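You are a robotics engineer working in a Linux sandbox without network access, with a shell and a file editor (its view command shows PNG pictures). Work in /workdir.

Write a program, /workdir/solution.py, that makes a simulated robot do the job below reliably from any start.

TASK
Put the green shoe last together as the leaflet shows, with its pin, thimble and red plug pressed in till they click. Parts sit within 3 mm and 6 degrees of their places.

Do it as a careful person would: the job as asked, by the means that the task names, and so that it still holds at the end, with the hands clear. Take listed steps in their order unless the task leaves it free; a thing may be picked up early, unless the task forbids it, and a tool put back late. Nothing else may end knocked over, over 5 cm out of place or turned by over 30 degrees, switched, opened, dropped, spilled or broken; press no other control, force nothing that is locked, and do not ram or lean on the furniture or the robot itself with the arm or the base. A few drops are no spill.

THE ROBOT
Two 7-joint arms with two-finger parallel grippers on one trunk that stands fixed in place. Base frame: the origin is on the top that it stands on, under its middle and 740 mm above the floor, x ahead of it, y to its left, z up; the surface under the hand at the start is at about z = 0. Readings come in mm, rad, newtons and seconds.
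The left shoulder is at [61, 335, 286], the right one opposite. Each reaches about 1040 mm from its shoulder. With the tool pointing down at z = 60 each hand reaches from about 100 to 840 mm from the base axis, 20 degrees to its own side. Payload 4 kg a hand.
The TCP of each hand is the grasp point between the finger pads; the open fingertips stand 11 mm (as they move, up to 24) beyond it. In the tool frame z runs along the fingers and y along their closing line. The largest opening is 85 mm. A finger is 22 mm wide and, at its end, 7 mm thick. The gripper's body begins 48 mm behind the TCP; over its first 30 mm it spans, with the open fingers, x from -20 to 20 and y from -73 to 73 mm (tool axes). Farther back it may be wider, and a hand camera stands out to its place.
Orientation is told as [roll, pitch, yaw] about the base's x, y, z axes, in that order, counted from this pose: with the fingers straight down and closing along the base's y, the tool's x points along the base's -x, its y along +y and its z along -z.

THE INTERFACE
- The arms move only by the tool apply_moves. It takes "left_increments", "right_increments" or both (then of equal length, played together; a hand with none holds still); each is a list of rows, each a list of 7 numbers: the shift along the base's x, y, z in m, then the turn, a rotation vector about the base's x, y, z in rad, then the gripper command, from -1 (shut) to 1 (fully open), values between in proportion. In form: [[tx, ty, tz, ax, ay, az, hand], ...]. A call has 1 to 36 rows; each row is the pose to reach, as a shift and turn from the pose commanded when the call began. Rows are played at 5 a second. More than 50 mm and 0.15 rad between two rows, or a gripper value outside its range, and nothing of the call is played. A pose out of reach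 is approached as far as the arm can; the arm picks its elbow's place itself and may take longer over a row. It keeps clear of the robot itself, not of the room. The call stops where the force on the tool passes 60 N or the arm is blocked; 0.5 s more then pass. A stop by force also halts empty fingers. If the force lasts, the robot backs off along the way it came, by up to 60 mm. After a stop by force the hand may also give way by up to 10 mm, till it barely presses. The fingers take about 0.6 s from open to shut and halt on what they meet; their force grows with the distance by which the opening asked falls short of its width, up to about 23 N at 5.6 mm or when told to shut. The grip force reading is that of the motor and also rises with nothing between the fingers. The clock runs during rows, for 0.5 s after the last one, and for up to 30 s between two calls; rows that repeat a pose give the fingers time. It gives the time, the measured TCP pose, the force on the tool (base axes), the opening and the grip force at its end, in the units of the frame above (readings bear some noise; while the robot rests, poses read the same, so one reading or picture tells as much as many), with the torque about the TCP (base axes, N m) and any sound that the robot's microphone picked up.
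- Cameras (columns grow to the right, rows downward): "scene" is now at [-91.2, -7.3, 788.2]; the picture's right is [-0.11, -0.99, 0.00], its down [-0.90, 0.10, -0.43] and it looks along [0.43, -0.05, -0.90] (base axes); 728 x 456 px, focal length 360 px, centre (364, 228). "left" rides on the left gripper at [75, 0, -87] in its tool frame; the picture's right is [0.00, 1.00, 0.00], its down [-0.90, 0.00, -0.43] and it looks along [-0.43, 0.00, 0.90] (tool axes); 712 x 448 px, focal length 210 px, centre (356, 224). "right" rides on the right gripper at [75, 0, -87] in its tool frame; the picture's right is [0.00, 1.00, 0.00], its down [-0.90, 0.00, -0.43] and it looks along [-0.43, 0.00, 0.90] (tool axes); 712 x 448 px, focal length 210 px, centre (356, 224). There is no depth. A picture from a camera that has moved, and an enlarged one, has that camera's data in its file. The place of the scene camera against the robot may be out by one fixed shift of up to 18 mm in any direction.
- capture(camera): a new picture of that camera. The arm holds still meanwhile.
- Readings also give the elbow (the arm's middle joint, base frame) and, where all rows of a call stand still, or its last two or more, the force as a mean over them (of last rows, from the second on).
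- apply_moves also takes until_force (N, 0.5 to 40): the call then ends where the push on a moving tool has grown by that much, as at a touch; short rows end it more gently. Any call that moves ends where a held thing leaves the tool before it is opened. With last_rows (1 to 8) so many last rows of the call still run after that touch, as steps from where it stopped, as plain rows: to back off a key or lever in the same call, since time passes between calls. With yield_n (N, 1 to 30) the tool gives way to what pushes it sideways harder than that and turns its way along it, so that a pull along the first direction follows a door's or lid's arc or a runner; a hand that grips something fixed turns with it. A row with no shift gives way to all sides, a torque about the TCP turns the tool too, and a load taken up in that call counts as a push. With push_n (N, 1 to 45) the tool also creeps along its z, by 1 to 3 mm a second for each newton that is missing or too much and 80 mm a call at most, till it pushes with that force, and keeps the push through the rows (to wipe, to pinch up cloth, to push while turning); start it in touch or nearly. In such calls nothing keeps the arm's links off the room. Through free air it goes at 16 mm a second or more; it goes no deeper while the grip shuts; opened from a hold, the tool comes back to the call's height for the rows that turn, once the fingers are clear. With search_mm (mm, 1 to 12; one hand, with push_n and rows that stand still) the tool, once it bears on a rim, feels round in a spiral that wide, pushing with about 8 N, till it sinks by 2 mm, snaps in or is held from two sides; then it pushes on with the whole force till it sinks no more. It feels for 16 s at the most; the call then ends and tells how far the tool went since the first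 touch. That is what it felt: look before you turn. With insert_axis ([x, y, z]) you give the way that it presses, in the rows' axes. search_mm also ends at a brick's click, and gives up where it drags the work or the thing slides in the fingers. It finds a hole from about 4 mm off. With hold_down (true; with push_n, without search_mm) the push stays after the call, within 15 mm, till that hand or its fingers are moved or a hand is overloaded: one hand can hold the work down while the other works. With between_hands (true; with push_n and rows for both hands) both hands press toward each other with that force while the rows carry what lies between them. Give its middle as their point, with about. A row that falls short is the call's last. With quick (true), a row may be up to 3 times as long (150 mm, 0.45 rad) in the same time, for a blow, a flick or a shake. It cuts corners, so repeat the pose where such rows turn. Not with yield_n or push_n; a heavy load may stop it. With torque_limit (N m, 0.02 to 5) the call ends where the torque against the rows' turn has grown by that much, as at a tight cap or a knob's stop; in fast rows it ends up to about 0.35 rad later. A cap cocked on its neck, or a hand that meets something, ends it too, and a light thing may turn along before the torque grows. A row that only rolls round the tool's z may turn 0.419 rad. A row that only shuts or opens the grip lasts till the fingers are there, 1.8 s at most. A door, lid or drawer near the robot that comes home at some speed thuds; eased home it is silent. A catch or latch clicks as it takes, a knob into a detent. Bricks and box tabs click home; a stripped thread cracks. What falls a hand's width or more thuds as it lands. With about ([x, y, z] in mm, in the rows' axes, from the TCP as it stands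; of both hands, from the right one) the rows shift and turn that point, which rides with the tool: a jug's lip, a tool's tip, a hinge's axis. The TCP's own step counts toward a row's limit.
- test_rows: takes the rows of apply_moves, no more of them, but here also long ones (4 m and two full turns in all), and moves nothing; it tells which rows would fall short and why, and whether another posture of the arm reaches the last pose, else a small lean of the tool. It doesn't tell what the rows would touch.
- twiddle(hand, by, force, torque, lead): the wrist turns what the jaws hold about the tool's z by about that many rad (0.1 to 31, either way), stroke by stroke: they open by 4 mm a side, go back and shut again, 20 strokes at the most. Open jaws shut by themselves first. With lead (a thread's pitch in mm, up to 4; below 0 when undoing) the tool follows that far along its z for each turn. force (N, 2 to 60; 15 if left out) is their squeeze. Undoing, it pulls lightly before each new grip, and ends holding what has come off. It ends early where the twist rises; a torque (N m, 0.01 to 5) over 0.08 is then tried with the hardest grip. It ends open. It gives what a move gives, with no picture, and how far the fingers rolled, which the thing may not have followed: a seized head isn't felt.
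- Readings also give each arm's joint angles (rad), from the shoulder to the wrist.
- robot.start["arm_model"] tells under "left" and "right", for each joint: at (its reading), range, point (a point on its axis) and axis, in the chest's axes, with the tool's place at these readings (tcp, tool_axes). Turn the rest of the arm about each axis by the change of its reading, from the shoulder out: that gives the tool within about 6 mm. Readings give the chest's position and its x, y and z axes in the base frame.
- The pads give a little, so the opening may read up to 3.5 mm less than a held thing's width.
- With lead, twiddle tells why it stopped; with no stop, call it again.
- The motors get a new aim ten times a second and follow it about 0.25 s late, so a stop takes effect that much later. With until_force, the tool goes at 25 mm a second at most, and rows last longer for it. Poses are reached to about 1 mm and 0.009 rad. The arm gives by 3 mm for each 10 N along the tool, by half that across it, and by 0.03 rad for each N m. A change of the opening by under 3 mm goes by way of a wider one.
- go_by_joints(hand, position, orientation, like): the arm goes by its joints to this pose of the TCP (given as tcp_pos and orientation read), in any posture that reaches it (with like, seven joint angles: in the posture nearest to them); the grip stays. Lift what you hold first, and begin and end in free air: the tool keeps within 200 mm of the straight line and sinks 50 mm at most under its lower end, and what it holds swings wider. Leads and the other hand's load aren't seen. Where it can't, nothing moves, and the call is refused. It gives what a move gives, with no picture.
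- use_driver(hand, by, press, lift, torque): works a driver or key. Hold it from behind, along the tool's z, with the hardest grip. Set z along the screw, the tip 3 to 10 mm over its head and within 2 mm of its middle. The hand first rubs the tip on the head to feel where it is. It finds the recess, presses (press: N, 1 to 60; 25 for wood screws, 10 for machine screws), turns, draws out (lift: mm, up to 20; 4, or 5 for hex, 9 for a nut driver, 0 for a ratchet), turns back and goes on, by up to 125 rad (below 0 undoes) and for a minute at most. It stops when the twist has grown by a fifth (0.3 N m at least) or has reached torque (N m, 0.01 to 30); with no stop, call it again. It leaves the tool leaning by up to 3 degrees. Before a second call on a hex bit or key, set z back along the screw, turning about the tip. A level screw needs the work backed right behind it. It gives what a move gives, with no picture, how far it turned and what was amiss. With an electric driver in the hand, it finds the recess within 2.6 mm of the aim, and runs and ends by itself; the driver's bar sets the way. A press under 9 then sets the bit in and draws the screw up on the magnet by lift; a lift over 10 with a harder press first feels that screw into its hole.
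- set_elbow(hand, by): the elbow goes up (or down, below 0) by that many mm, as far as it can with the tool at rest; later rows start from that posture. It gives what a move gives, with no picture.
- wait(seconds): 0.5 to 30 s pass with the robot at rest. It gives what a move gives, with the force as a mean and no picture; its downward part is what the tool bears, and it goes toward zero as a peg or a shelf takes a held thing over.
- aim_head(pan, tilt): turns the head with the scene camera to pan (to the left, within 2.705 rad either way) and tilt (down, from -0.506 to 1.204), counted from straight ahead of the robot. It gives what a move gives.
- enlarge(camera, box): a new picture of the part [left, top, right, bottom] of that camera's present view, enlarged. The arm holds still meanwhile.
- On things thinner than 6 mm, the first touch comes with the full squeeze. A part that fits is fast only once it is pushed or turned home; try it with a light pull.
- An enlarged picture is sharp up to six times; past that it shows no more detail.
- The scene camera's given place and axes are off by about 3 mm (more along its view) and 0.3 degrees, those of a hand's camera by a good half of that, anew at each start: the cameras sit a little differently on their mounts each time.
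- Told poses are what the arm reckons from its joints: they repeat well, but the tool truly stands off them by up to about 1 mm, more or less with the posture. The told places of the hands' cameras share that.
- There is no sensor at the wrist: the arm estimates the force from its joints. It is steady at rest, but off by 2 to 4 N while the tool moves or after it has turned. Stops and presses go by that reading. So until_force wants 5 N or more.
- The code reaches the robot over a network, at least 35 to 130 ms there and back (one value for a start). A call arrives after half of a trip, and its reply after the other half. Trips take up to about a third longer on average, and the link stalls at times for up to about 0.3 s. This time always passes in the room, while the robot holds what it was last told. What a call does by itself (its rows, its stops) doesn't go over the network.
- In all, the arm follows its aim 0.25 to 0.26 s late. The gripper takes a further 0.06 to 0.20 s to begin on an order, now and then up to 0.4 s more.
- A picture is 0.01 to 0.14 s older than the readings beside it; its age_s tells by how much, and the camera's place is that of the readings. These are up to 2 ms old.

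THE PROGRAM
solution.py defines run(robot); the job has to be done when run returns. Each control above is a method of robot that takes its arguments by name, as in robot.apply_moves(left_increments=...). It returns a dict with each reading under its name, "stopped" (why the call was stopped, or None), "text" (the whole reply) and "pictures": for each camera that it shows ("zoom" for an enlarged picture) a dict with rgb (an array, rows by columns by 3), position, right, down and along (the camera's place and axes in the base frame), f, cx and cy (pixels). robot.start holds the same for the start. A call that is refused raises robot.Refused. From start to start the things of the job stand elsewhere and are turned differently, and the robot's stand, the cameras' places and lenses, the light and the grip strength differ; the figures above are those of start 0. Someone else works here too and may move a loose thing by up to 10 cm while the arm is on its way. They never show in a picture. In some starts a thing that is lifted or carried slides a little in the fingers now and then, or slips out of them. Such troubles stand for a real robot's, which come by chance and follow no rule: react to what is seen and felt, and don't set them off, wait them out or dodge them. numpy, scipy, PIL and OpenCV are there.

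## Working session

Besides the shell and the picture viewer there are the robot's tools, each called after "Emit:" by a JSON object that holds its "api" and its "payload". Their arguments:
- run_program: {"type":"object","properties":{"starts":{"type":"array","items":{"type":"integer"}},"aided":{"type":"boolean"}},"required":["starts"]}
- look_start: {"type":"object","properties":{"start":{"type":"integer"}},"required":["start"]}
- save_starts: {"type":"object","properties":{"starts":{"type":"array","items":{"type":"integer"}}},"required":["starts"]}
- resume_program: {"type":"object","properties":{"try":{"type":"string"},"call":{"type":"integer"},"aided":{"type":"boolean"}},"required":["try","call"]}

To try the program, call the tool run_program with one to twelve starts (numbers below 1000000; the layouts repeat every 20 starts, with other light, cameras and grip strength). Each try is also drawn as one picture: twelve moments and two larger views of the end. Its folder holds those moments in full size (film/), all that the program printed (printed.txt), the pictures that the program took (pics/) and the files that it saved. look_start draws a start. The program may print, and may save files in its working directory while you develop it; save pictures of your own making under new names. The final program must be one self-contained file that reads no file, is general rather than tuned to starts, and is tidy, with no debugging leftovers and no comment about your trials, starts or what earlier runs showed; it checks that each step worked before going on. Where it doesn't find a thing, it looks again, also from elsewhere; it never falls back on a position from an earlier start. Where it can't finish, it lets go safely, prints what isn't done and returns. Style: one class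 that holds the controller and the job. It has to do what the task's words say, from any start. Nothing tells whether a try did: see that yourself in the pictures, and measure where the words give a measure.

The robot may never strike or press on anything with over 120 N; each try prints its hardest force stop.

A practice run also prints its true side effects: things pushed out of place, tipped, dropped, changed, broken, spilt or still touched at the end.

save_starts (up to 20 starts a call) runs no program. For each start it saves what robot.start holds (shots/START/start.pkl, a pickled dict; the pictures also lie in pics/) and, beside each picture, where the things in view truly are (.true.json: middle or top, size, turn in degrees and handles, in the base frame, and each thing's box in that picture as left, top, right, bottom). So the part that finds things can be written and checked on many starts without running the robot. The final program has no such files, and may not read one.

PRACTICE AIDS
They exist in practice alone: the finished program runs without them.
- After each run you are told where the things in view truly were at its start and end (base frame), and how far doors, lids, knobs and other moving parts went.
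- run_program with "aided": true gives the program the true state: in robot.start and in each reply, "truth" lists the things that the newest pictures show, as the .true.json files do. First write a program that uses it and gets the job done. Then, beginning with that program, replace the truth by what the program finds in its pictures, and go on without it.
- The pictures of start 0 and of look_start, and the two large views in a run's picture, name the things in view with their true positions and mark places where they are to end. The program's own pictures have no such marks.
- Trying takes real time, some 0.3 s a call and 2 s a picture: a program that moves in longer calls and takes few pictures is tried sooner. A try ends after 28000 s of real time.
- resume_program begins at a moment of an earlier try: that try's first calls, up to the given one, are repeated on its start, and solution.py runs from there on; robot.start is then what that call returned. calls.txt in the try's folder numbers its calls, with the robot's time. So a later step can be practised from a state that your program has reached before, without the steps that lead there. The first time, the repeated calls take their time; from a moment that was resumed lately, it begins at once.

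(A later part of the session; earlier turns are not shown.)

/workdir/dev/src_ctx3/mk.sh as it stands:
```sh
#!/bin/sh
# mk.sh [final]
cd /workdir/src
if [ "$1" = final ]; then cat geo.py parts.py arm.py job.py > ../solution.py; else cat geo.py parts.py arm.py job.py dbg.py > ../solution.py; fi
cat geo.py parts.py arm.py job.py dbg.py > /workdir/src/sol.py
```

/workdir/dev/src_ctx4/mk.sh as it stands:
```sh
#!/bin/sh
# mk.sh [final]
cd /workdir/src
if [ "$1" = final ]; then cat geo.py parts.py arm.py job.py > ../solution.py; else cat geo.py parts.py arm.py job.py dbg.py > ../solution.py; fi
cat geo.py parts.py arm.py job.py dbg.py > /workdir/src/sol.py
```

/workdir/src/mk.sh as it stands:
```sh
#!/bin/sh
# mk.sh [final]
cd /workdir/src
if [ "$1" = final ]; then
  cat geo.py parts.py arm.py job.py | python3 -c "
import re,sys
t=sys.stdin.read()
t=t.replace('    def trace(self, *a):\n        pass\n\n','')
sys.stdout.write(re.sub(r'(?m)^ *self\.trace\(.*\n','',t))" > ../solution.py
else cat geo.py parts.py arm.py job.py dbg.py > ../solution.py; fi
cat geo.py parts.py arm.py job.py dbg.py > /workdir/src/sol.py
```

View /workdir/runs/030_start154/film.png

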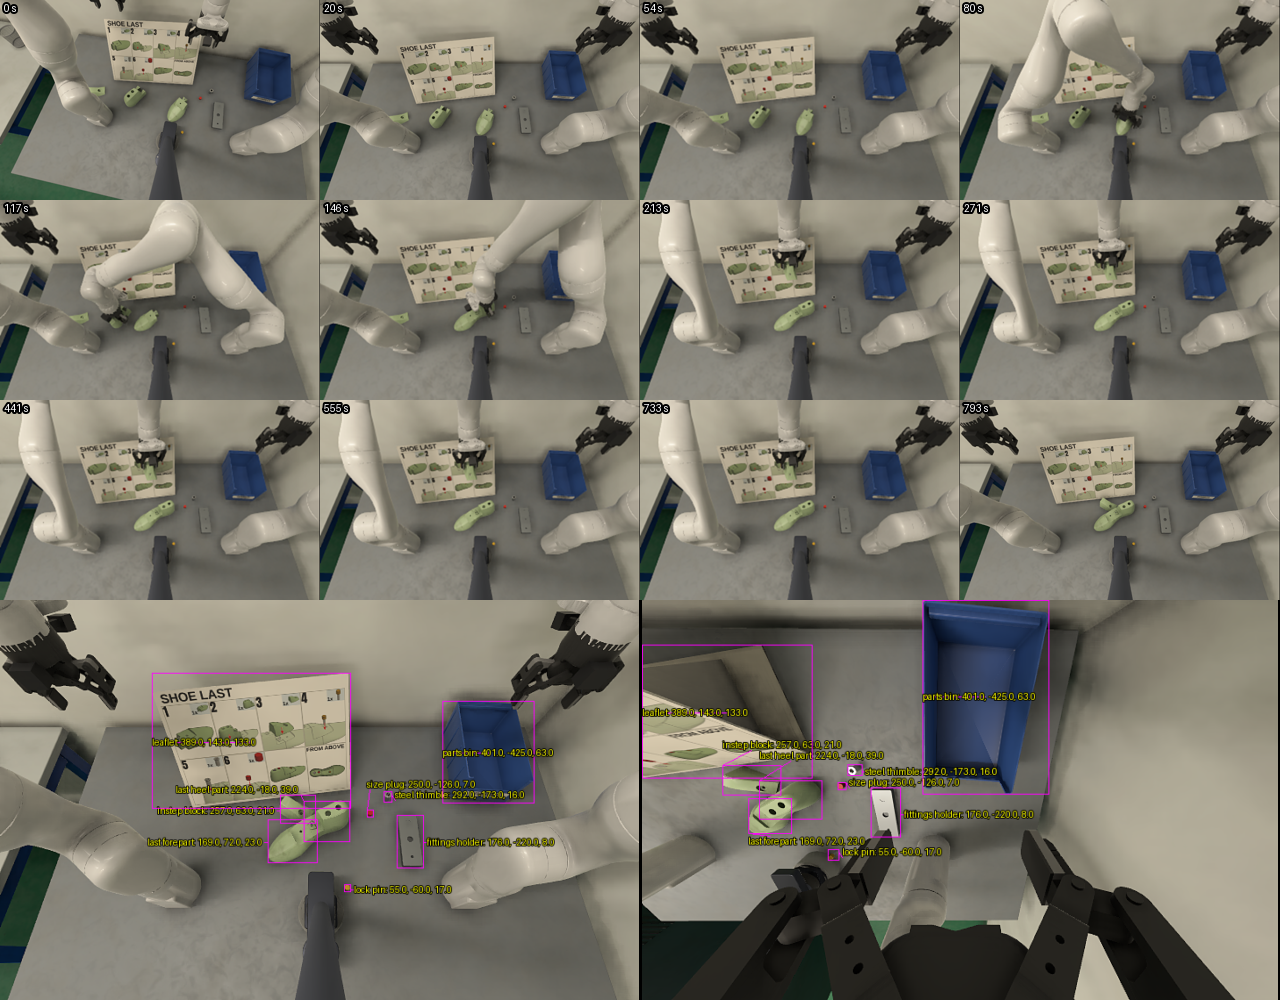

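```bash
cd /workdir && cat mk.sh; ls -la mk.sh; wc -l src/{geo,parts,arm,job,dbg}.py; cat src/arm.py
```

```text
  354 src/geo.py
  168 src/parts.py
  215 src/arm.py
  901 src/job.py
   61 src/dbg.py
 1699 total


# ---------------------------------------------------------------- the robot

SHOULDERS = {"left": np.array([61.0, 335.0, 286.0]), "right": np.array([61.0, -335.0, 286.0])}
SIDES = {"left": 1, "right": -1}
UPPER_ARM, FOREARM, WRIST, WIDEST = 421.0, 314.0, 310.0, 85.0
DOWN = np.diag([-1.0, 1.0, -1.0])
ROBOT = make_shape([turned([(50, 0), (50, 40)]), box((-120, -30, 80), (75, 30, 100)),
                    [circle(0, 0, 22, 40), circle(-5, 0, 22, 100), circle(-110, 0, 22, 650)],
                    turned([(30, 650), (90, 700), (90, 830)], (-110, 0)),
                    *(turned([(52, 0), (52, 330)], shoulder[:2]) for shoulder in SHOULDERS.values())], spacing=6)


def tool_pose(position, yaw, pitch=0.0):
    return frame(position, rot([0, 0, yaw]) @ rot([0, pitch, 0]) @ DOWN)


PARKS = {"left": tool_pose((330, 430, 330), np.pi), "right": tool_pose((330, -400, 330), np.pi)}
# The usual joint angles of a parked arm, and poses in line with the forearm, in which a wrist can be turned over.
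HOME = [0.7, -0.1, 0.9, 1.85, 0.1, 1.36, 0.15]
STRETCHES = {hand: tool_pose((350, -60 * side, 400), 2.2 * side, 0.85) for hand, side in SIDES.items()}
LOOKOUTS = [*PARKS.items()] + [(hand, tool_pose((x, side * y, 330), side * yaw))
                               for x, y, yaw in ((330, 250, np.pi / 2), (300, 110, np.pi), (380, 460, -2.2))
                               for hand, side in SIDES.items()]


def fingertip(opening):
    """How far the fingertips stand beyond the TCP."""
    return np.sqrt(57.1 ** 2 - (opening / 2 - 4.9) ** 2) - 32


def pad_shape(opening):
    """The light faces that the two fingers turn to the hand's camera."""
    t, w = fingertip(opening), opening / 2
    return make_shape([box((10.99, y, t - 36.95), (11, y + 5, t - 3)) for y in (w + 1.85, -w - 6.85)])


def finger_shape(opening):
    """All of the gripper that its own camera sees."""
    t, w = fingertip(opening), opening / 2
    levels = [(12, w, w + 13, t + 0.5), (12, w, w + 14, t - 36), (16, w, w + 33, t - 37), (20, 5, 73, -80)]
    return make_shape([[[(-x, s * a, z), (x, s * a, z), (x, s * b, z), (-x, s * b, z)] for x, a, b, z in levels]
                       for s in (-1, 1)] + [box((-17, -35, -80), (17, 35, -49))])


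def hand_balls(opening):
    """The hand as balls (x, y, z, radius) in the tool's frame."""
    t, w = fingertip(opening), opening / 2
    half = [(x, w + 3.5, t - z, 3.5) for x in (-7.5, 0, 7.5) for z in (3.5, 10, 18, 26, 34)]
    half += [(x, w + 3.5, t - 1.5, 0.5) for x in (-10.5, 10.5)]
    half += [(x, w + 7, t - z, 6) for x in (-5, 5) for z in (12, 22, 32)]
    half += [(x, w + 17 + k * (31 - 0.7 * w), t - 50 - 42 * k, 15) for x in (-5, 5) for k in (0, 0.5, 1)]
    half += [(x, w + 8 + k * (5 - w), t - 44 + k * (-18 - t), 6) for x in (-13, 13) for k in (0, 0.5)]
    half += [(x, y, -58, 10) for x in (-10, 10) for y in (8, 28)]
    half += [(0, 20, -82, 25), (35, 26, -153, 24), (58, 26, -153, 24)]
    whole = [(0, 0, -z, 40) for z in (115, 150, 185, 220, 255)] + [(0, 0, -WRIST, 55), (58, 0, -153, 24)]
    whole += [(81, 0, -102, 22), (52, 0, -108, 16), (-36, 0, -104, 23)]
    return np.vstack([half, np.array(half) * (1, -1, 1, 1), whole])


# The lines, as balls in the tool's frame, along which the hand's camera looks at a part as it comes down to it.
SIGHT = np.array([(75 * k, 0, 20 - 107 * k, 7) for k in np.arange(0.2, 0.8, 0.08)]
                 + [(75 * k, 0, 20 - 210 * k, 5) for k in np.arange(0.12, 0.4, 0.04)])


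def posture(hand, poses):
    """For a stack of tool poses, with the elbow up: the slack to the arm's limits, the wrist's twist, the elbow."""
    along, across = poses[:, :3, 2], poses[:, :3, 1]
    wrist = poses[:, :3, 3] - WRIST * along
    arm = wrist - SHOULDERS[hand]
    reach, out = length(arm), unit(arm)
    bend = np.arccos(np.clip((FOREARM ** 2 + reach ** 2 - UPPER_ARM ** 2) / (2 * FOREARM * reach), -1, 1))[:, None]
    forearm = out * np.cos(bend) - unit(UP - out * out[:, 2:]) * np.sin(bend)
    hinge = np.cross(along, forearm)
    twist = np.arctan2(np.sum(np.cross(across, hinge) * along, 1), np.sum(hinge * across, 1))
    flex = np.arccos(np.clip(np.sum(forearm * along, 1), -1, 1))
    own_side = 230 + np.minimum(SIDES[hand] * wrist[:, 1], SIDES[hand] * poses[:, 1, 3])
    slack = np.min([reach - 249, 720 - reach, length(arm[:, :2]) - 170, wrist[:, 0] + 30, own_side,
                    300 * (flex - 0.3), 300 * (1.95 - flex)], 0)
    return slack, twist, wrist - FOREARM * forearm


def tree(points):
    return cKDTree(points, leafsize=48, balanced_tree=False, compact_nodes=False)


def as_balls(points):
    return np.pad(points, ((0, 0), (0, 1)))


def gap(obstacles, poses, balls, enough=40):
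    """For a stack of poses: how near the balls come to the points in the tree."""
    distances = obstacles.query(carry(poses, balls[:, :3]), distance_upper_bound=enough + balls[:, 3].max())[0]
    return np.minimum((distances - balls[:, 3]).min(1), enough)


def forearm_gap(obstacles, hand, poses):
    wrist, elbow = poses[:, :3, 3] - WRIST * poses[:, :3, 2], posture(hand, poses)[2]
    centres = wrist[:, None] + np.linspace(0.2, 0.8, 4)[:, None] * (elbow - wrist)[:, None]
    return obstacles.query(centres, distance_upper_bound=100)[0].min(1) - 58


def lowest(poses, balls):
    return (carry(poses, balls[:, :3])[..., 2] - balls[:, 3]).min(1)


def raised(poses, height):
    out = np.array(poses)
    out[..., 2, 3] += height
    return out


def drawn_back(tools, height):
    """Tool poses moved up in the plane of their finger pads."""
    out, across = np.array(tools), tools[..., :3, 1]
    out[..., :3, 3] += height * unit(UP - across * across[..., 2:])
    return out


def between(start, end, step, yaw=None):
    """Evenly spaced tool poses after start and up to end; yaw is the turn about the vertical on the way."""
    first, last = (yaw_of(pose[:3, :3] @ DOWN) for pose in (start, end))
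    yaw = wrap(last - first) if yaw is None else yaw
    a, b = (rotvec(pose[:3, :3] @ DOWN @ rot([0, 0, -y])) for pose, y in ((start, first), (end, last)))
    count = int(max(length(end[:3, 3] - start[:3, 3]) / step, (abs(yaw) + length(b - a)) / 0.12)) + 1
    k = np.arange(1, count + 1)[:, None] / count
    out = start + k[..., None] * (end - start)
    out[:, :3, :3] = rot(a + k * (b - a)) @ rot((first + k * yaw) * UP) @ DOWN
    return out


def effort(hand, tools, opening, room):
    """How awkward it is to come down to each of these tool poses; infinite where it cannot be done."""
    cost = np.full(len(tools), np.inf)
    slack, twist, _ = posture(hand, tools)
    slack = np.minimum(slack, posture(hand, raised(tools, 100))[0])
    good = slack > 0
    if good.any():
        balls, tools, slack, twist = hand_balls(opening), tools[good], slack[good], abs(twist[good])
        free = np.min([gap(room, drawn_back(tools, height), balls) for height in (0, 20, 45, 75, 105)], 0)
        free = np.minimum(free, forearm_gap(room, hand, tools))
        crossing = np.maximum(0, -SIDES[hand] * tools[:, 1, 3] - 100)
        stretch = np.maximum(0, 40 - slack) / 30 + length(tools[:, :2, 3] - SHOULDERS[hand][:2]) / 500 + crossing / 50
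        turning = 0.15 * twist + 2 * np.maximum(0, twist - 2.5)
        leaning = 1.5 * np.arccos(np.minimum(-tools[:, 2, 2], 1)) + 3 * abs(tools[:, 2, 1])
        crowding = np.where(free > 3, 8 * np.exp(-np.maximum(free, 0) / 8), np.inf)
        blindness = 4 * (gap(room, tools, SIGHT, 1) < 0)
        cost[good] = stretch + turning + leaning + crowding + blindness
    return cost


def opening_for(width):
    return min(WIDEST, width + (30 if width > 40 else 18))


def presses(name):
    """The tool's poses, in the last's frame, in which the shut fingertips touch a part that is home."""
    yaws = (np.pi / 2, -np.pi / 2) if name == PIN else turns(12)
    return np.array([tool_pose(PRESS_POINTS[name] + (fingertip(0) - 1) * UP, yaw) for yaw in yaws])


# Where a part can be pinched without being squeezed out. Each row: the point between the pads; the turn that brings the
# closing line there from the part's y; the width; how far that point lies from a leaning pad's middle line, and behind
# the fingertips; the range of leans in degrees; the price.
ACROSS, ALONG, ENDWISE = (0, 0, 0), (0, 0, np.pi / 2), (np.pi / 2, 0, 0)
PINCHES = {
    FORE: [((48, 6.7, 12), ACROSS, 75.5, 3, 7, (0, 45), 0)],
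    HEEL: [((-63, 4.6, 22), (0, 0, -0.04), 59, 0, 6, (0, 0), 0),
           ((-63, 4.6, 22), (0, 0, -0.04), 59, 0, 2, (15, 180), 0),
           ((-70.5, 5, 47), ALONG, 77, 5, 6, (0, 90), 2), ((-62, 4.5, 39), ENDWISE, 78, 0, 6, (0, 180), 3)],
    INSTEP: [((-19, -0.4, 40), ACROSS, 48.5, 9, 2, (0, 45), 0), ((-12, -0.3, 40), ACROSS, 49, 9, 2, (45, 75), 1),
             ((-8, 0.7, 38), ACROSS, 51.5, 0, 6, (90, 180), 1), ((6, 3, 39.5), ALONG, 76, 7, 2, (0, 0), 2),
             ((6, 3, 39.5), ALONG, 76, 3, 5, (30, 180), 2)],
    PIN: [((0, 0, 29), ACROSS, 13, 8, 3, (0, 45), 0), ((0, 0, 24), ACROSS, 13, -3.5, 0, (45, 45), 1),
          ((0, 0, 27), ACROSS, 13, 0, 4, (90, 90), 1), ((0, 0, 12), ACROSS, 6, 6, 0, (135, 135), 1),
          ((0, 0, 31), ACROSS, 13, 0, 0, (180, 180), 1), ((0, 0, 17), ENDWISE, 34, 5, 1.5, (0, 30), 3)],
    THIMBLE: [((0, 0, 28.5), ACROSS, 18, 8, 3, (0, 45), 0), ((0, 0, 31), ACROSS, 18, -5.8, 5.5, (45, 45), 1),
              ((0, 0, 24), ACROSS, 18, 0, 5, (90, 90), 1), ((0, 0, 20), ACROSS, 14, 2.5, 0, (135, 135), 1),
              ((0, 0, 20), ACROSS, 14, 0, 0, (180, 180), 1), ((0, 0, 16), ENDWISE, 32, 5, 4, (0, 30), 3)],
    PLUG: [((0, 0, 9), ACROSS, 14, 8, 3, (0, 45), 0), ((0, 0, 5), ACROSS, 14, -2.5, 0, (45, 45), 1),
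           ((0, 0, 6.5), ACROSS, 14, 0, 5, (90, 90), 1), ((0, 0, 6.5), ENDWISE, 13, 5, 4, (0, 30), 3)],
}


@cache
def holds(name):
    """The ways to hold a part, each with the part's pose in the tool's frame."""
    ways, body = [], tree(SHAPES[name].cloud)
    for point, turn, width, edge, depth, (least, most), price in PINCHES[name]:
        leans = [lean for lean in range(-165, 181, 15) if least <= abs(lean) <= most]
        for yaw, lean in product((0, np.pi) if name in BLOCKS or turn == ENDWISE else (0,), np.radians(leans)):
            tool = frame(point, rot(turn)) @ tool_pose((0, 0, 0), yaw, lean)
            tool = tool @ frame((edge * np.sign(lean), 0, depth - fingertip(width)))
            if gap(body, tool[None], hand_balls(opening_for(width)))[0] > 1.2:
                ways.append(SimpleNamespace(name=name, held=inverse(tool), width=width, price=price))
    return ways


def rough_holds(cloud):
    """Pinches on a cloud of points that are only good to drag it: their tool poses, widths and prices."""
    cloud = cloud[::len(cloud) // 1500 + 1]
    low, high = cloud.min(0), cloud.max(0)
    reach, ways = length((high - low)[:2]) / 2 + 6, []
    for yaw, lean, offset, level in product(turns(24), np.radians((0, 15, -15, 30, -30)), np.linspace(-1, 1, 15),
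                                            {low[2] + 2, max(low[2] + 2, high[2] - 55)}):
        tip = (*(low + high)[:2] / 2, level + 11 * abs(np.sin(lean))) + offset * reach * rot(yaw * UP)[:, 0]
        tool = tool_pose(tip, yaw, lean)
        x, y, z = carry(inverse(tool), cloud).T
        outer, inner = y[(abs(x) < 13) & (z < 1)], y[(abs(x) < 7.5) & (z < -3)]
        if len(inner) > 12 and np.ptp(outer) < 74:
            width = np.ptp(outer)
            tool = tool @ frame((0, outer.min() + width / 2, -fingertip(width)))
            ways.append((tool, 4 * np.ceil(width / 4), (width - np.ptp(inner)) / 1.5 + 2 * abs(offset)))
    return (np.array(column) for column in zip(*ways))cat: mk.sh: No such file or directory
ls: cannot access 'mk.sh': No such file or directory
```

```bash
cd /workdir/src && cat mk.sh; echo ------; cat mkx.sh; echo ------; cat tr.sh; echo ------; cat dbg.py; echo ------; cat ed.py; echo -----; sed -n 1,450p job.py
```

```text
#!/bin/sh
# mk.sh [final]
cd /workdir/src
if [ "$1" = final ]; then
  cat geo.py parts.py arm.py job.py | python3 -c "
import re,sys
t=sys.stdin.read()
t=t.replace('    def trace(self, *a):\n        pass\n\n','')
sys.stdout.write(re.sub(r'(?m)^ *self\.trace\(.*\n','',t))" > ../solution.py
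else cat geo.py parts.py arm.py job.py dbg.py > ../solution.py; fi
cat geo.py parts.py arm.py job.py dbg.py > /workdir/src/sol.py
------
#!/bin/sh
# mkx.sh file "settings"
cd /workdir/src; ./mk.sh
(cat geo.py parts.py arm.py job.py dbg.py $1 | sed 's/    s = Dbg(robot); t =/    s = Exp(robot); t =/'; echo "$2") > ../solution.py
------
#!/bin/sh
# tr.sh run from-regex count
grep "DROP\|truth\|GRASP\|DRAG\|RELEASE\|!!\|width\|slide\|>>" /workdir/runs/$1/trace.txt | awk "/$2/{f=1} f" | grep -v "cannot be found\|heard: snap" | sed 's/ twist \[[^]]*\]//; s/ roll [-0-9.]*//; s/ cpu.*//; s/t=[0-9.]* //; s/\.0\b//g; s/Trying again: the//; s/  */ /g; s/ F \[.*//; s/\] \[[0-9, ]*\] mine/] mine/; s/steel \|size \|lock \|last \| part\| block//g' | cut -c1-125 | head -$3
------


import pickle, time, traceback
np.set_printoptions(suppress=True, linewidth=200)
OFF = {FORE: (-50.1, -5.8, 0), HEEL: (55, -3, 0), INSTEP: (-6.1, -3.4, -36)}
def true_pose(t):
    n = t['name']; p = [*t['centre'][:2], t['foot_top_z'][0]]; y = np.radians(t['yaw'])
    if n == LEAFLET: return frame(p, y + np.pi / 2) @ frame((-96.5, 0, 0))
    if n in (BIN, HOLDER): return frame(p, y + np.pi / 2)
    return frame(p, y) @ frame(OFF.get(n, (0, 0, 0)))
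def show(T): return f"{T[:3,3].round(1)} r{np.degrees(rotvec(T)).round(1)}"
def pack(v): return dict(jpg=cv2.imencode('.jpg', v.rgb, [1, 95])[1], position=v.eye.copy(), right=v.pose[:3, 0], down=v.pose[:3, 1], along=v.pose[:3, 2], f=v.f, cx=v.centre[0], cy=v.centre[1])
LINES = []
_print = print
def note(*a): LINES.append(' '.join(str(x) for x in a))
def print(*a): note('!!', *a); _print(*a)
class Dbg(LastAssembler):
    def __init__(s, robot):
        s.log = []; s.joints = []; s.truth = {t['name']: t for t in robot.start.get('truth') or []}; s.n = 0
        super().__init__(robot)
    def call(s, control, **k):
        r = super().call(control, **k); s.n += 1
        for t in r.get('truth') or []: s.truth[t['name']] = t
        if control in ('apply_moves', 'set_elbow', 'go_by_joints'):
            s.joints.append((s.n, control, {h: (s.tool(h), np.array(s.now[h + '_joint angles']), np.array(s.now[h + '_elbow'])) for h in SIDES}, s.poses.get(BIN)))
        extra = [l[:200] for l in r['text'].split('\n') if not l.startswith(('stops so far', 'left_', 'right_', 'time', 'chest', 'head', 'hardest', 'left joints', 'right joints'))]
        if (extra or r.get('stopped')) and control not in ('enlarge', 'capture', 'set_elbow', 'test_rows'): note('   >>', s.n, control, [e[:110] for e in extra], 'w', s.width('left'), s.width('right'))
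        if control == 'test_rows' and 'fall short' in r['text']: note('   ??', s.n, k and list(k)[0][0], r['text'][r['text'].find('(row'):][:60])
        return r
    def overview(s, camera):
        v = super().overview(camera); s.log.append(dict(tag='over ' + camera, pic=pack(v), grey=s.greys[camera], poses=dict(s.poses), done=list(s.done), truth=dict(s.truth))); return v
    def trace(s, what, hand, *a):
        if what in ('measure', 'load', 'find', 'inspect'):
            name, v, T0, T, share = a; m = s.shape(name).middle
            note(f'  [{s.n}/{len(s.log)}] {what} {hand[0]} {name[:9]} {share:.2f} moved', (carry(T, m) - carry(T0, m)).round(1), np.degrees(rotvec(T @ inverse(T0))).round(1), 'at', carry(T, m).round(1), *(['down', -T[2, :3].round(2)] if what == 'measure' and T[2, 2] < .999 else []))
            s.log.append(dict(tag=what + ' ' + name[-6:], name=name, stage=1 + len(s.done), pic=pack(v), T=T, T0=T0, hand=hand, grey=s.greys[hand], tool=s.tool(hand) if hand in SIDES else None, w=s.width(hand) if hand in SIDES else None, poses=dict(s.poses)))
        else: note(f'  [{s.n}] {what}', hand, [round(float(x), 2) if isinstance(x, float) else x for x in a], 'F', s.now[hand + '_force'])
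    def pick_up(s, name, hand, hold, pose):
        T = pose @ inverse(hold.held)
        note(f'[{s.n}] t={s.now["time"]} GRASP', name, hand, T[:3, 3].round(), 'w', hold.width, 'tilt', np.degrees(np.arcsin(T[2, 0])).round(), 'roll', np.degrees(np.arcsin(T[2, 1])).round(), 'twist', posture(hand, T[None])[1].round(2), 'down', -s.poses[name][2, :3].round(2), 'cpu', round(time.process_time()))
        super().pick_up(name, hand, hold, pose); note('   width', s.width(hand))
    def drag(s, name, hand, T, width, shift):
        note(f'[{s.n}] t={s.now["time"]} DRAG', name, hand, T[:3, 3].round(), 'w', width, 'tilt', np.degrees(np.arcsin(T[2, 0])).round(), shift.round())
        super().drag(name, hand, T, width, shift); note('   width', s.width(hand) - 14)
    def release(s):
        l = s.load; T = s.tool(l.hand)
        note(f'[{s.n}] RELEASE', l.name, 'w', s.width(l.hand), 'tilt', np.degrees(np.arcsin(T[2, 0])).round(), 'down', -(T @ l.held)[2, :3].round(2), 'at', carry(T @ l.held, SHAPES[l.name].middle).round())
        super().release()
    def prepare(s):
        super().prepare()
        note('scene error', s.camera_errors['scene'].round(1))
        for n in s.loose_things():
            if n not in s.poses: note('MISSING', n)
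            elif n in s.truth: note('  err', n, (carry(s.poses[n], SHAPES[n].middle) - carry(true_pose(s.truth[n]), SHAPES[n].middle)).round(1))
        if ONLY_SURVEY: raise RuntimeError('survey only')
def run(robot):
    s = Dbg(robot); t = time.process_time()
    try: s.run(); print('DONE', len(s.done), 't', s.now['time'], 'calls', s.n, 'cpu', round(time.process_time() - t))
    except Exception: print(traceback.format_exc())
    finally: pickle.dump(s.log, open('log.pkl', 'wb')); pickle.dump(s.joints, open('joints.pkl', 'wb')); open('trace.txt', 'w').write('\n'.join(LINES))
ONLY_SURVEY = False
------
def sub(f,a,b,n=1):
    s=open(f).read(); assert s.count(a)>=1,(f,a); assert n!=1 or s.count(a)==1,(f,a,s.count(a)); open(f,'w').write(s.replace(a,b))
def swap(f,start,end,new):
    s=open(f).read(); a=s.index(start); b=s.index(end,a+1); open(f,'w').write(s[:a]+new+s[b:])
-----


# ---------------------------------------------------------------- the job

# The shifts, along and across the line of sight, with which a part is offered to its place one after the other.
ASIDES = [(0, 0), (0, 0), (0.9, 0), (-0.9, 0), (0, 0.8), (0, -0.8), (1.7, 0), (-1.7, 0),
          (1, 1), (-1, -1), (1, -1), (-1, 1)]
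# The shifts from which a fit is tried anew when a small part's edges are not all found.
NUDGES = np.vstack([np.zeros(3), circle(0, 0, 2, 0, 6), circle(0, 0, 4, 0, 10)])
STEPS = (HEEL, INSTEP, PIN, THIMBLE, PLUG)
WORK_MIDDLE = np.array([280.0, 0.0, 0.0])
GOOD_STAND, BAD_STAND = 9.0, 22.0
MOST_TRIES = 20


class LastAssembler:
    """Moves the robot, keeps track of the things on the table and does the job.

    A step that goes wrong raises RuntimeError; the hands are then cleared and the step is tried anew.
    """

    def __init__(self, robot):
        self.robot, self.now = robot, robot.start
        self.lenses = dict(robot.start["pictures"])
        self.mounts = {hand: inverse(self.tool(hand)) @ camera_pose(self.lenses[hand]) for hand in SIDES}
        self.camera_errors = {camera: np.zeros(3) for camera in self.lenses}
        self.greys = dict.fromkeys(self.lenses, 0.0)
        self.aims = {hand: self.tool(hand) for hand in SIDES}
        self.openings = dict.fromkeys(SIDES, WIDEST)
        self.poses = {}
        self.load = None
        self.let_go_at = {}
        self.stopovers = []
        self.done = []
        self.clicked = False
        self.tries = 0
        self.dice = np.random.default_rng(0)

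    # ------------------------------------------------------------ moving

    def call(self, control, **arguments):
        try:
            reply = getattr(self.robot, control)(**arguments)
        except self.robot.Refused as refusal:
            raise RuntimeError(f"{control} was refused: {refusal}") from refusal
        if "left_tcp_pos" in reply:
            self.now = reply
        sounds = " ".join(line for line in reply["text"].splitlines() if "heard" in line)
        self.clicked |= "snap" in sounds or "click" in sounds
        return reply

    def tool(self, hand):
        turn = Rotation.from_euler("xyz", self.now[hand + "_orientation"]).as_matrix()
        return frame(self.now[hand + "_tcp_pos"], turn @ DOWN)

    def width(self, hand):
        return self.now[hand + "_gripper_width"]

    def balls(self, hand):
        """The hand and its load, however far that may have sagged, as balls in the tool's frame."""
        balls = hand_balls(self.width(hand))
        if self.load and self.load.hand == hand:
            cloud = SHAPES[self.load.name].cloud
            points = carry(self.load.held, cloud[::len(cloud) // 150])
            balls = np.vstack([balls, as_balls(points), as_balls(points + (0, 0, self.load.sag))])
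        return balls

    def bottom(self, hand):
        """The height of the lowest point of the hand and its load."""
        return lowest(self.aims[hand][None], self.balls(hand))[0]

    def increments(self, hand, poses):
        aim, grip = self.aims[hand], 2 * self.openings[hand] / WIDEST - 1
        rows = [np.r_[(pose[:3, 3] - aim[:3, 3]) / 1000, rotvec(pose @ inverse(aim)), grip].tolist() for pose in poses]
        return {hand + "_increments": rows}

    def play(self, hand, poses, touching=False, **options):
        """Send the tool through up to 36 poses; tell whether they were all played.

        The commanded pose is not told, so its estimate is drawn toward the measured one while nothing is touched.
        """
        reply = self.call("apply_moves", **self.increments(hand, poses), **options)
        aim, tool = poses[-1], self.tool(hand)
        played = not reply["stopped"] and "out of reach" not in reply["text"]
        if not played:
            aim = tool
        elif not touching:
            aim = carry_about(aim, np.zeros(3), 0.3 * rotvec(tool @ inverse(aim)), 0.3 * (tool - aim)[:3, 3])
        self.aims[hand] = aim
        return played

    def move(self, hand, pose, step=15.0, **options):
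        """Go straight to a pose close by; tell whether the way was free."""
        way = [*between(self.aims[hand], pose, step), pose]
        free = all(self.play(hand, way[k:k + 36], **options) for k in range(0, len(way), 36))
        self.check_load()
        return free

    def go(self, hand, pose, step=15.0, **options):
        if not self.move(hand, pose, step, **options):
            raise RuntimeError(f"the {hand} hand did not get through")

    def grip(self, hand, opening, touching=False):
        self.openings[hand] = min(opening, WIDEST)
        self.play(hand, [self.aims[hand]] * 4, touching)

    def unload(self):
        """Note where the load leaves the hand; give its pose."""
        load, self.load = self.load, None
        self.let_go_at[load.name] = self.tool(load.hand) @ load.held
        return self.let_go_at[load.name]

    def check_load(self):
        load = self.load
        if load and ("left the tool" in (self.now.get("stopped") or "") or self.width(load.hand) < load.width / 4):
            self.unload()
            raise RuntimeError(f"the {load.name} is not between the fingers")

    def travel(self, hand, goal):
        """Go to a pose on a way that keeps the arm and its load off everything."""
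        legs = self.route(hand, goal)
        if not legs:
            raise RuntimeError(f"there is no free way for the {hand} hand")
        for leg in legs:
            for piece in np.array_split(leg, len(leg) // 9 + 1):
                played = self.play(hand, [*piece, piece[-1]])
                self.check_load()
                if length(self.now[hand + "_elbow"] - posture(hand, self.aims[hand][None])[2][0]) > 60:
                    self.call("set_elbow", hand=hand, by=300)
                if not played:
                    raise RuntimeError(f"the {hand} hand was stopped on its way")

    def route(self, hand, goal):
        """The legs, as tool poses, of the lowest free way to a pose; none if there is no such way."""
        start, room, balls = self.aims[hand], self.room(), self.balls(hand)

        def clearance(poses):
            return np.min([gap(room, poses, balls), lowest(poses, balls), forearm_gap(room, hand, poses)], 0)

        ends = np.array([start, goal])
        margin, least = min(20, clearance(ends).min() - 1.5), min(10, posture(hand, ends)[0].min() - 5)
        joint = -SIDES[hand] * self.now[hand + "_joint angles"][6]
        yaw = wrap(yaw_of(goal[:3, :3] @ DOWN) - yaw_of(start[:3, :3] @ DOWN))
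        outward = unit(((start + goal)[:3, 3] / 2 - SHOULDERS[hand]) * (1, 1, 0))
        best = None
        for height, bulge in sorted(product((0, 25, 50, 80, 120, 170, 230, 300), (0, 60, -60, 130, -130, 220)),
                                    key=lambda way: way[0] + abs(way[1]) / 2):
            first, last = (raised(pose, max(0, ends[:, 2, 3].min() + height - pose[2, 3])) for pose in ends)
            ways = []
            for turn in (yaw, yaw - np.copysign(2 * np.pi, yaw)):
                across = between(first, last, 30 if bulge == 0 else 18, turn)
                across[:, :3, 3] += bulge * np.sin(np.linspace(0, np.pi, len(across) + 1)[1:, None]) * outward
                twist = np.unwrap(np.r_[joint, posture(hand, across)[1]])
                ways.append((abs(twist[-1]) + 3 * max(0, abs(twist).max() - 3.2) + 0.02 * abs(turn), turn, across))
            across = min(ways, key=lambda way: way[:2])[2]
            legs = [between(start, first, 20)] * int(first[2, 3] > start[2, 3]) + [across]
            legs += [between(last, goal, 20)] * int(last[2, 3] > goal[2, 3])
            poses = np.vstack([start[None], *legs])
            if posture(hand, poses)[0].min() < least or length(np.diff(poses[:, :3, 3], axis=0)).max() > 45:
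                continue
            room_left = clearance(np.vstack([poses, (poses[1:] + poses[:-1]) / 2])).min()
            if room_left >= margin:
                return legs
            if best is None or room_left > best[0]:
                best = room_left, legs
        return best[1] if best and best[0] >= min(margin, 6) else []

    def reaches(self, hand, tool, height=100):
        """Whether there is a free way to that height over a tool pose, and the robot says that it can go on down."""
        legs = self.route(hand, raised(tool, height))
        if not legs:
            return False
        way = np.vstack(legs)
        poses = [*way[::-(len(way) // 28 + 1)][::-1], *between(way[-1], tool, 30)]
        return "fall short" not in self.call("test_rows", **self.increments(hand, poses))["text"]

    def rise(self, hand, level):
        """Go straight up till the lowest point of the hand and its load is at that level."""
        short = level - self.bottom(hand)
< truncated lines 268-291 >
...):
        self.park(*(other for other in SIDES if other != hand))

    # ------------------------------------------------------------ looking

    def enlarge(self, camera, corner, share):
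        size = np.array(self.lenses[camera]["rgb"].shape[1::-1])
        bounds = [int(v) for v in (*corner, *(corner + share * size))]
        return self.call("enlarge", camera=camera, box=bounds)["pictures"]["zoom"]

    def view(self, camera, picture):
        error = self.camera_errors[camera]
        return make_view(picture, self.tool(camera)[:3, :3] @ error if camera in SIDES else error, self.greys[camera])

    def zoom(self, camera, points, margin=8.0):
        """An enlarged view of these points."""
        whole = self.view(camera, self.lenses[camera])
        if camera in SIDES:
            whole.pose = self.tool(camera) @ shifted(self.mounts[camera], self.camera_errors[camera])
            whole.eye = whole.pose[:3, 3]
        pixels = np.clip(project(whole, points), 0, whole.size)
        extent = np.ptp(pixels, axis=0) + 2 * margin / grain(whole, points.mean(0))
        share = np.clip((extent / whole.size).max(), 1 / 6, 1)
        corner = np.clip((pixels.min(0) + pixels.max(0) - share * whole.size) / 2, 0, (1 - share) * whole.size)
        return self.view(camera, self.enlarge(camera, corner, share))

    def overview(self, camera):
        """All that a camera sees, joined from four enlarged quarters."""
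        height, width = self.lenses[camera]["rgb"].shape[:2]
        rows = [[self.enlarge(camera, np.array([x, y]), 0.5) for x in (0, width / 2)] for y in (0, height / 2)]
        rgb = np.vstack([np.hstack([quarter["rgb"] for quarter in row]) for row in rows])
        return self.view(camera, {**rows[0][0], "rgb": rgb})

    def level_under(self, name, points):
        """The height at which a thing would rest over each of the points: on the table, the holder or the last."""
        bases = [self.cloud(base) for base in (HOLDER, FORE) if base in self.poses and name not in (FORE, *FIXTURES)]
        return top_over(np.vstack(bases), points) if bases else np.zeros(points.shape[:-1])

    def neighbours(self, name):
        return [(self.shape(other), pose) for other, pose in self.poses.items() if other not in (name, LEAFLET, BIN)]

    def screens(self, camera, name):
        """What may hide a thing from a camera."""
        screens = [(finger_shape(self.width(camera)), self.tool(camera))] if camera in SIDES else []
        if self.load and self.load.name != name:
            screens.append((SHAPES[self.load.name], self.tool(self.load.hand) @ self.load.held))
        return screens + self.neighbours(name)

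    def match(self, camera, view, name, pose, reach, pivot=None, screens=()):
        """Fit a resting thing to a view: its pose, and how well it agrees in edges and colour.

        A thing on top of the last may have sunk into a hole; only a hand's camera is near enough to tell that.
        """
        shape, upright = self.shape(name), abs(pose[2, 2]) > 0.9999
        pivot = shape.middle if pivot is None else pivot
        perched = camera in SIDES and is_perched(shape, pose)
        lying = name in FITTINGS and abs(pose[2, 2] + unit(FALLEN[name][0])[2]) < 1e-3
        tilt, depth = 1e-4 if upright or lying else 0.15, shape.radius / (25 if upright else 8)
        spread = (12, 12, 12, 0.25, 0.25, 0.25) if perched else (reach, reach, depth, tilt, tilt, reach / shape.radius)
        pose, share = fit(shape, view, pose, spread, reach, [*self.screens(camera, name), *screens], pivot=pivot)
        if not perched and (upright or carry(pose, shape.corners)[:, 2].min() < 12):
            level = self.level_under(name, carry(pose, shape.middle)) if upright else 0
            pose = resting(shape, pose, level, carry(pose, pivot) - view.eye)
        shown, whole = (contour(shape, pose, view.eye, 3, others)[0] for others in (self.neighbours(name), ()))
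        if name in FITTINGS:
            shown = shown[in_picture(view, project(view, shown))]
        share *= min(1, len(shown) / ((0.45 if perched else 0.7) * len(whole) + 1e-9))
        return pose, share * has_tint(view, shape, pose, TINTS[name])

    def examine(self, camera, name, pose, reach, focus=None, screens=()):
        """Match a thing in a new enlarged picture, most of all at the focus, a point of its own.

        If a fitting agrees poorly, other places and other ways for it to lie are tried as well.
        """
        shape = self.shape(name)
        points = shape.corners if focus is None else shape.cloud[length(shape.cloud - focus) < 35]
        view = self.zoom(camera, carry(pose, points), reach + 6)
        fits = [self.match(camera, view, name, pose, reach, focus, screens)]
        for shift in NUDGES:
            if name in FITTINGS and best_of(fits)[1] < 0.85:
                fits.append(self.match(camera, view, name, shifted(pose, shift), 2, focus, screens))
        for disorder in range(3):
            if name in FITTINGS and camera in SIDES and best_of(fits)[1] < 0.88:
                others = self.guesses(camera, view, name, disorder, carry(pose, shape.middle), 25)
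                fits += [other for other in others if other[1] > max(0.8, best_of(fits)[1] + 0.07)]
        self.trace("measure", camera, name, view, pose, *best_of(fits))
        return best_of(fits)

    def guesses(self, camera, view, name, disorder=0, around=None, span=130):
        """The likeliest poses of a thing in a view, anywhere on the table or around a point, and their agreement."""
        shape = self.shape(name)
        slack, ways = slack_for(shape), rests(name, shape, disorder)
        if not ways:
            return []
        low, high = ((-150, -680), (780, 680)) if around is None else (around[:2] - span, around[:2] + span)
        spots = np.stack(np.meshgrid(*map(np.arange, low, high, (slack, slack)), 0.0), -1).reshape(-1, 3)
        spots = spots[(length(spots) > 55) & (length(spots) < (900 if name in FIXTURES else 780))]
        spots[:, 2] = self.level_under(name, spots)
        if disorder == 2 and name in FITTINGS:
            spots = spots[self.room(name).query(spots)[0] < shape.radius + 3]
        others = [(self.shape(other), pose) for other, pose in self.poses.items() if other != name]
        for screen in [(ROBOT, frame()), *others]:
            spots = spots[~hidden(*screen, view, spots + carry(ways[0], shape.middle))]
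        poses = scan(shape, TINTS[name], view, ways, spots, slack)[:5 + 5 * disorder] if len(spots) else []
        return sorted((self.match(camera, view, name, pose, 2 * slack) for pose in poses), key=lambda one: -one[1])

    def find(self, camera, view, name, around=None):
        """Search a view for a thing and make sure of it in an enlarged picture; give the best match, however poor.

        It is looked for upright, then fallen over, then caught askew near where it left the hand. The scene camera
        is too far off to overrule what is known about a fitting that it finds in the same place.
        """
        middle, least = SHAPES[name].middle, {THIMBLE: 0.74, BIN: 0.45, PLUG: 0.45}.get(name, 0.6)
        searches, found = [(around, 0.8), (around, 0.76)], [(None, 0.0)]
        if name in self.let_go_at:
            searches.append((carry(self.let_go_at[name], middle), 0.0))
        for disorder, (centre, enough) in enumerate(searches):
            for pose, share in self.guesses(camera, view, name, disorder, centre)[:3]:
                if share > min(0.5, least - 0.1) and best_of(found)[1] < 0.82:
                    pose, share = self.examine(camera, name, pose, 3)
                    found.append((pose, share - 0.04 * disorder))
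            if best_of(found)[1] > enough:
                break
        pose, share = best_of(found)
        if share > least and name in self.poses and name in FITTINGS and camera == "scene":
            known = carry(self.poses[name], middle)
            if length(np.cross(carry(pose, middle) - known, unit(known - view.eye))) < 6:
                return self.poses[name], share
        if share > least:
            self.poses[name] = pose
        return pose, share

    def loose_things(self):
        return [name for name in (LEAFLET, BIN, *BLOCKS, HOLDER, *FITTINGS) if name == FORE or name not in self.done]

    def survey(self, needed=()):
        """Check where all things are; look from elsewhere for those needed that the scene camera does not show."""
        self.park(*SIDES)
        view = self.overview("scene")
        for name in self.loose_things():
            pose, share = self.match("scene", view, name, self.poses[name], 6) if name in self.poses else (None, 0)
            least = {THIMBLE: 0.8, BIN: 0.4}.get(name, 0.6)
            if share < least or distance(self.shape(name), pose, self.poses[name]) > 7:
                self.find("scene", view, name)
        hunches = dict.fromkeys(needed, (None, 0.58))
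        for hand, lookout in LOOKOUTS:
            missing = [name for name in needed if name not in self.poses]
            if missing:
                self.travel(hand, lookout)
                view = self.overview(hand)
                for name in missing:
                    hunches[name] = best_of([hunches[name], self.find(hand, view, name)])
                self.park(hand)
        self.poses = {name: pose for name, (pose, _) in hunches.items() if pose is not None} | self.poses

    def calibrate_hand_camera(self, hand):
        """Correct the camera's told place by where it sees its own finger pads."""
        self.grip(hand, 50)
        pads, tool = pad_shape(self.width(hand)), self.tool(hand)
        view = self.zoom(hand, carry(tool, pads.corners))
        seen, share = best_of(fit(pads, view, tool, (4, 4, 4, 1e-4, 1e-4, 1e-4), 2.5, start=tool @ frame((x, y, x)))
                              for x, y in product((-2.5, 0, 2.5), (-3, -1, 1, 3)))
        self.trace("calibrate", hand, share, *-(inverse(tool) @ seen)[:3, 3])
        if share > 0.7:
            self.camera_errors[hand] -= (inverse(tool) @ seen)[:3, 3]
        self.grip(hand, WIDEST)

    def calibrate_scene_camera(self):
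        """Correct the camera's told place, and all that it has seen, by where the hands' cameras see the parts."""
        eye = camera_pose(self.lenses["scene"])[:3, 3]
        middles = {name: carry(pose, SHAPES[name].middle) for name, pose in self.poses.items()}
        matrix, pull = np.eye(3) / 100, np.zeros(3)
        for hand in SIDES:
            view = self.overview(hand)
            for name in middles.keys() & {*BLOCKS, HOLDER, PIN, PLUG}:
                for pose, share in self.guesses(hand, view, name, around=middles[name], span=35)[:1]:
                    sight = unit(middles[name] - eye)
                    across = (np.eye(3) - np.outer(sight, sight)) * (share > 0.7)
                    matrix += across
                    pull += across @ (carry(pose, SHAPES[name].middle) - eye)
                    self.trace("pair", hand, name, share, *(carry(pose, SHAPES[name].middle) - middles[name])[:2])
        error = self.camera_errors["scene"] = np.linalg.solve(matrix, pull)
        for name, middle in middles.items():
            self.poses[name] = shifted(self.poses[name], error - (middle - eye) * error[2] / (middle - eye)[2])

    def measure(self, hand, name, reach=4.0, focus=None, screens=()):
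        """Refine the pose of a resting thing by a hand's camera; tell whether it is there."""
        found, share = self.examine(hand, name, self.poses[name], reach, focus, screens)
        if share > 0.6:
            self.poses[name] = found
        return share > 0.6

    def confirm(self, hand, name, reach=4.0, screens=()):
        """Measure a thing; break off the step if it is not as expected, and look around for it if it is not there."""
        expected = self.poses[name]
        if not self.measure(hand, name, reach, screens=screens):
            del self.poses[name]
            if not self.load:
                self.find(hand, self.overview(hand), name, carry(expected, SHAPES[name].middle))
            raise RuntimeError(f"the {name} is not where it was seen")
        if length(rotvec(self.poses[name] @ inverse(expected))) > 0.35:
            raise RuntimeError(f"the {name} does not lie as it seemed to")

    def measure_load(self, standing=False):
        """See how the part lies in the fingers; tell how far it has slid, or infinity if it cannot be made out.

        One picture does not tell depth well: a part that still stands keeps its height, a lifted one its place
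        across the fingers.
        """
        load, hand = self.load, self.load.hand
        shape, tool = SHAPES[load.name], self.tool(hand)
        pose, prior = tool @ load.held, tool @ load.first
        view, screens = self.zoom(hand, carry(pose, shape.corners)), self.screens(hand, load.name)
        self.check_load()
        pivot = carry(inverse(load.first), (0, 0, fingertip(load.width) - 5))
        spread = (2, 2, 0.15, 0.05, 0.05, 0.1) if standing else (0.15, 0.15, 3, 0.1, 0.1, 0.1)
        found, share = fit(shape, view, prior, spread, 4, screens, pose, pivot)
        if share < 0.8 and not standing:
            starts = [carry_about(pose, pivot, tool[:3, 1] * angle, (0, 0, drop))
                      for angle, drop in product((0, 0.2, -0.2, 0.45, -0.45), (0, -5, -11, 5))]
            slid, better = best_of(fit(shape, view, start, (2, 2, 3, 0.15, 0.15, 0.15), 5, screens) for start in starts)
            if better > share + 0.08:
                found, share, standing = slid, better, True
        self.trace("load", hand, load.name, view, pose, found, share)
        load.sag = shape.radius * (share < 0.6)
        if share < 0.6:
            return np.inf
        load.held = inverse(tool) @ found
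        load.first = load.held if standing else load.first
        return distance(shape, found, pose)

    def inspect(self, hand, name):
        """How high a part stands above its place in the last; None if it is not there."""
        shape, (point, entry) = SEATED[name], PLACES[name]
        screens = [(shape, self.poses[FORE] @ frame(point + UP * height)) for height in (0, entry / 2)]
        self.confirm(hand, FORE, 10, screens)
        if name in FITTINGS:
            self.measure(hand, FORE, 2, MOUTHS[name], screens)
        seat = self.poses[FORE] @ frame(point)
        view = self.zoom(hand, np.vstack([carry(raised(seat, height), shape.corners) for height in (0, entry)]))
        spread, screens = (0.3, 0.3, 3, 0.02, 0.02, 0.02), self.screens(hand, name)
        pose, share = best_of(fit(shape, view, raised(seat, z), spread, 3, screens) for z in np.arange(0, entry, 3))
        self.trace("inspect", hand, name, view, seat, pose, share)
        height = pose[2, 3] - seat[2, 3]
        in_line = length((pose - seat)[:2, 3]) < 2.5 and -3 < height < entry + 3
        return height if share > 0.6 and in_line and has_tint(view, shape, pose, TINTS[name]) else None

    def trace(self, *a):
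```

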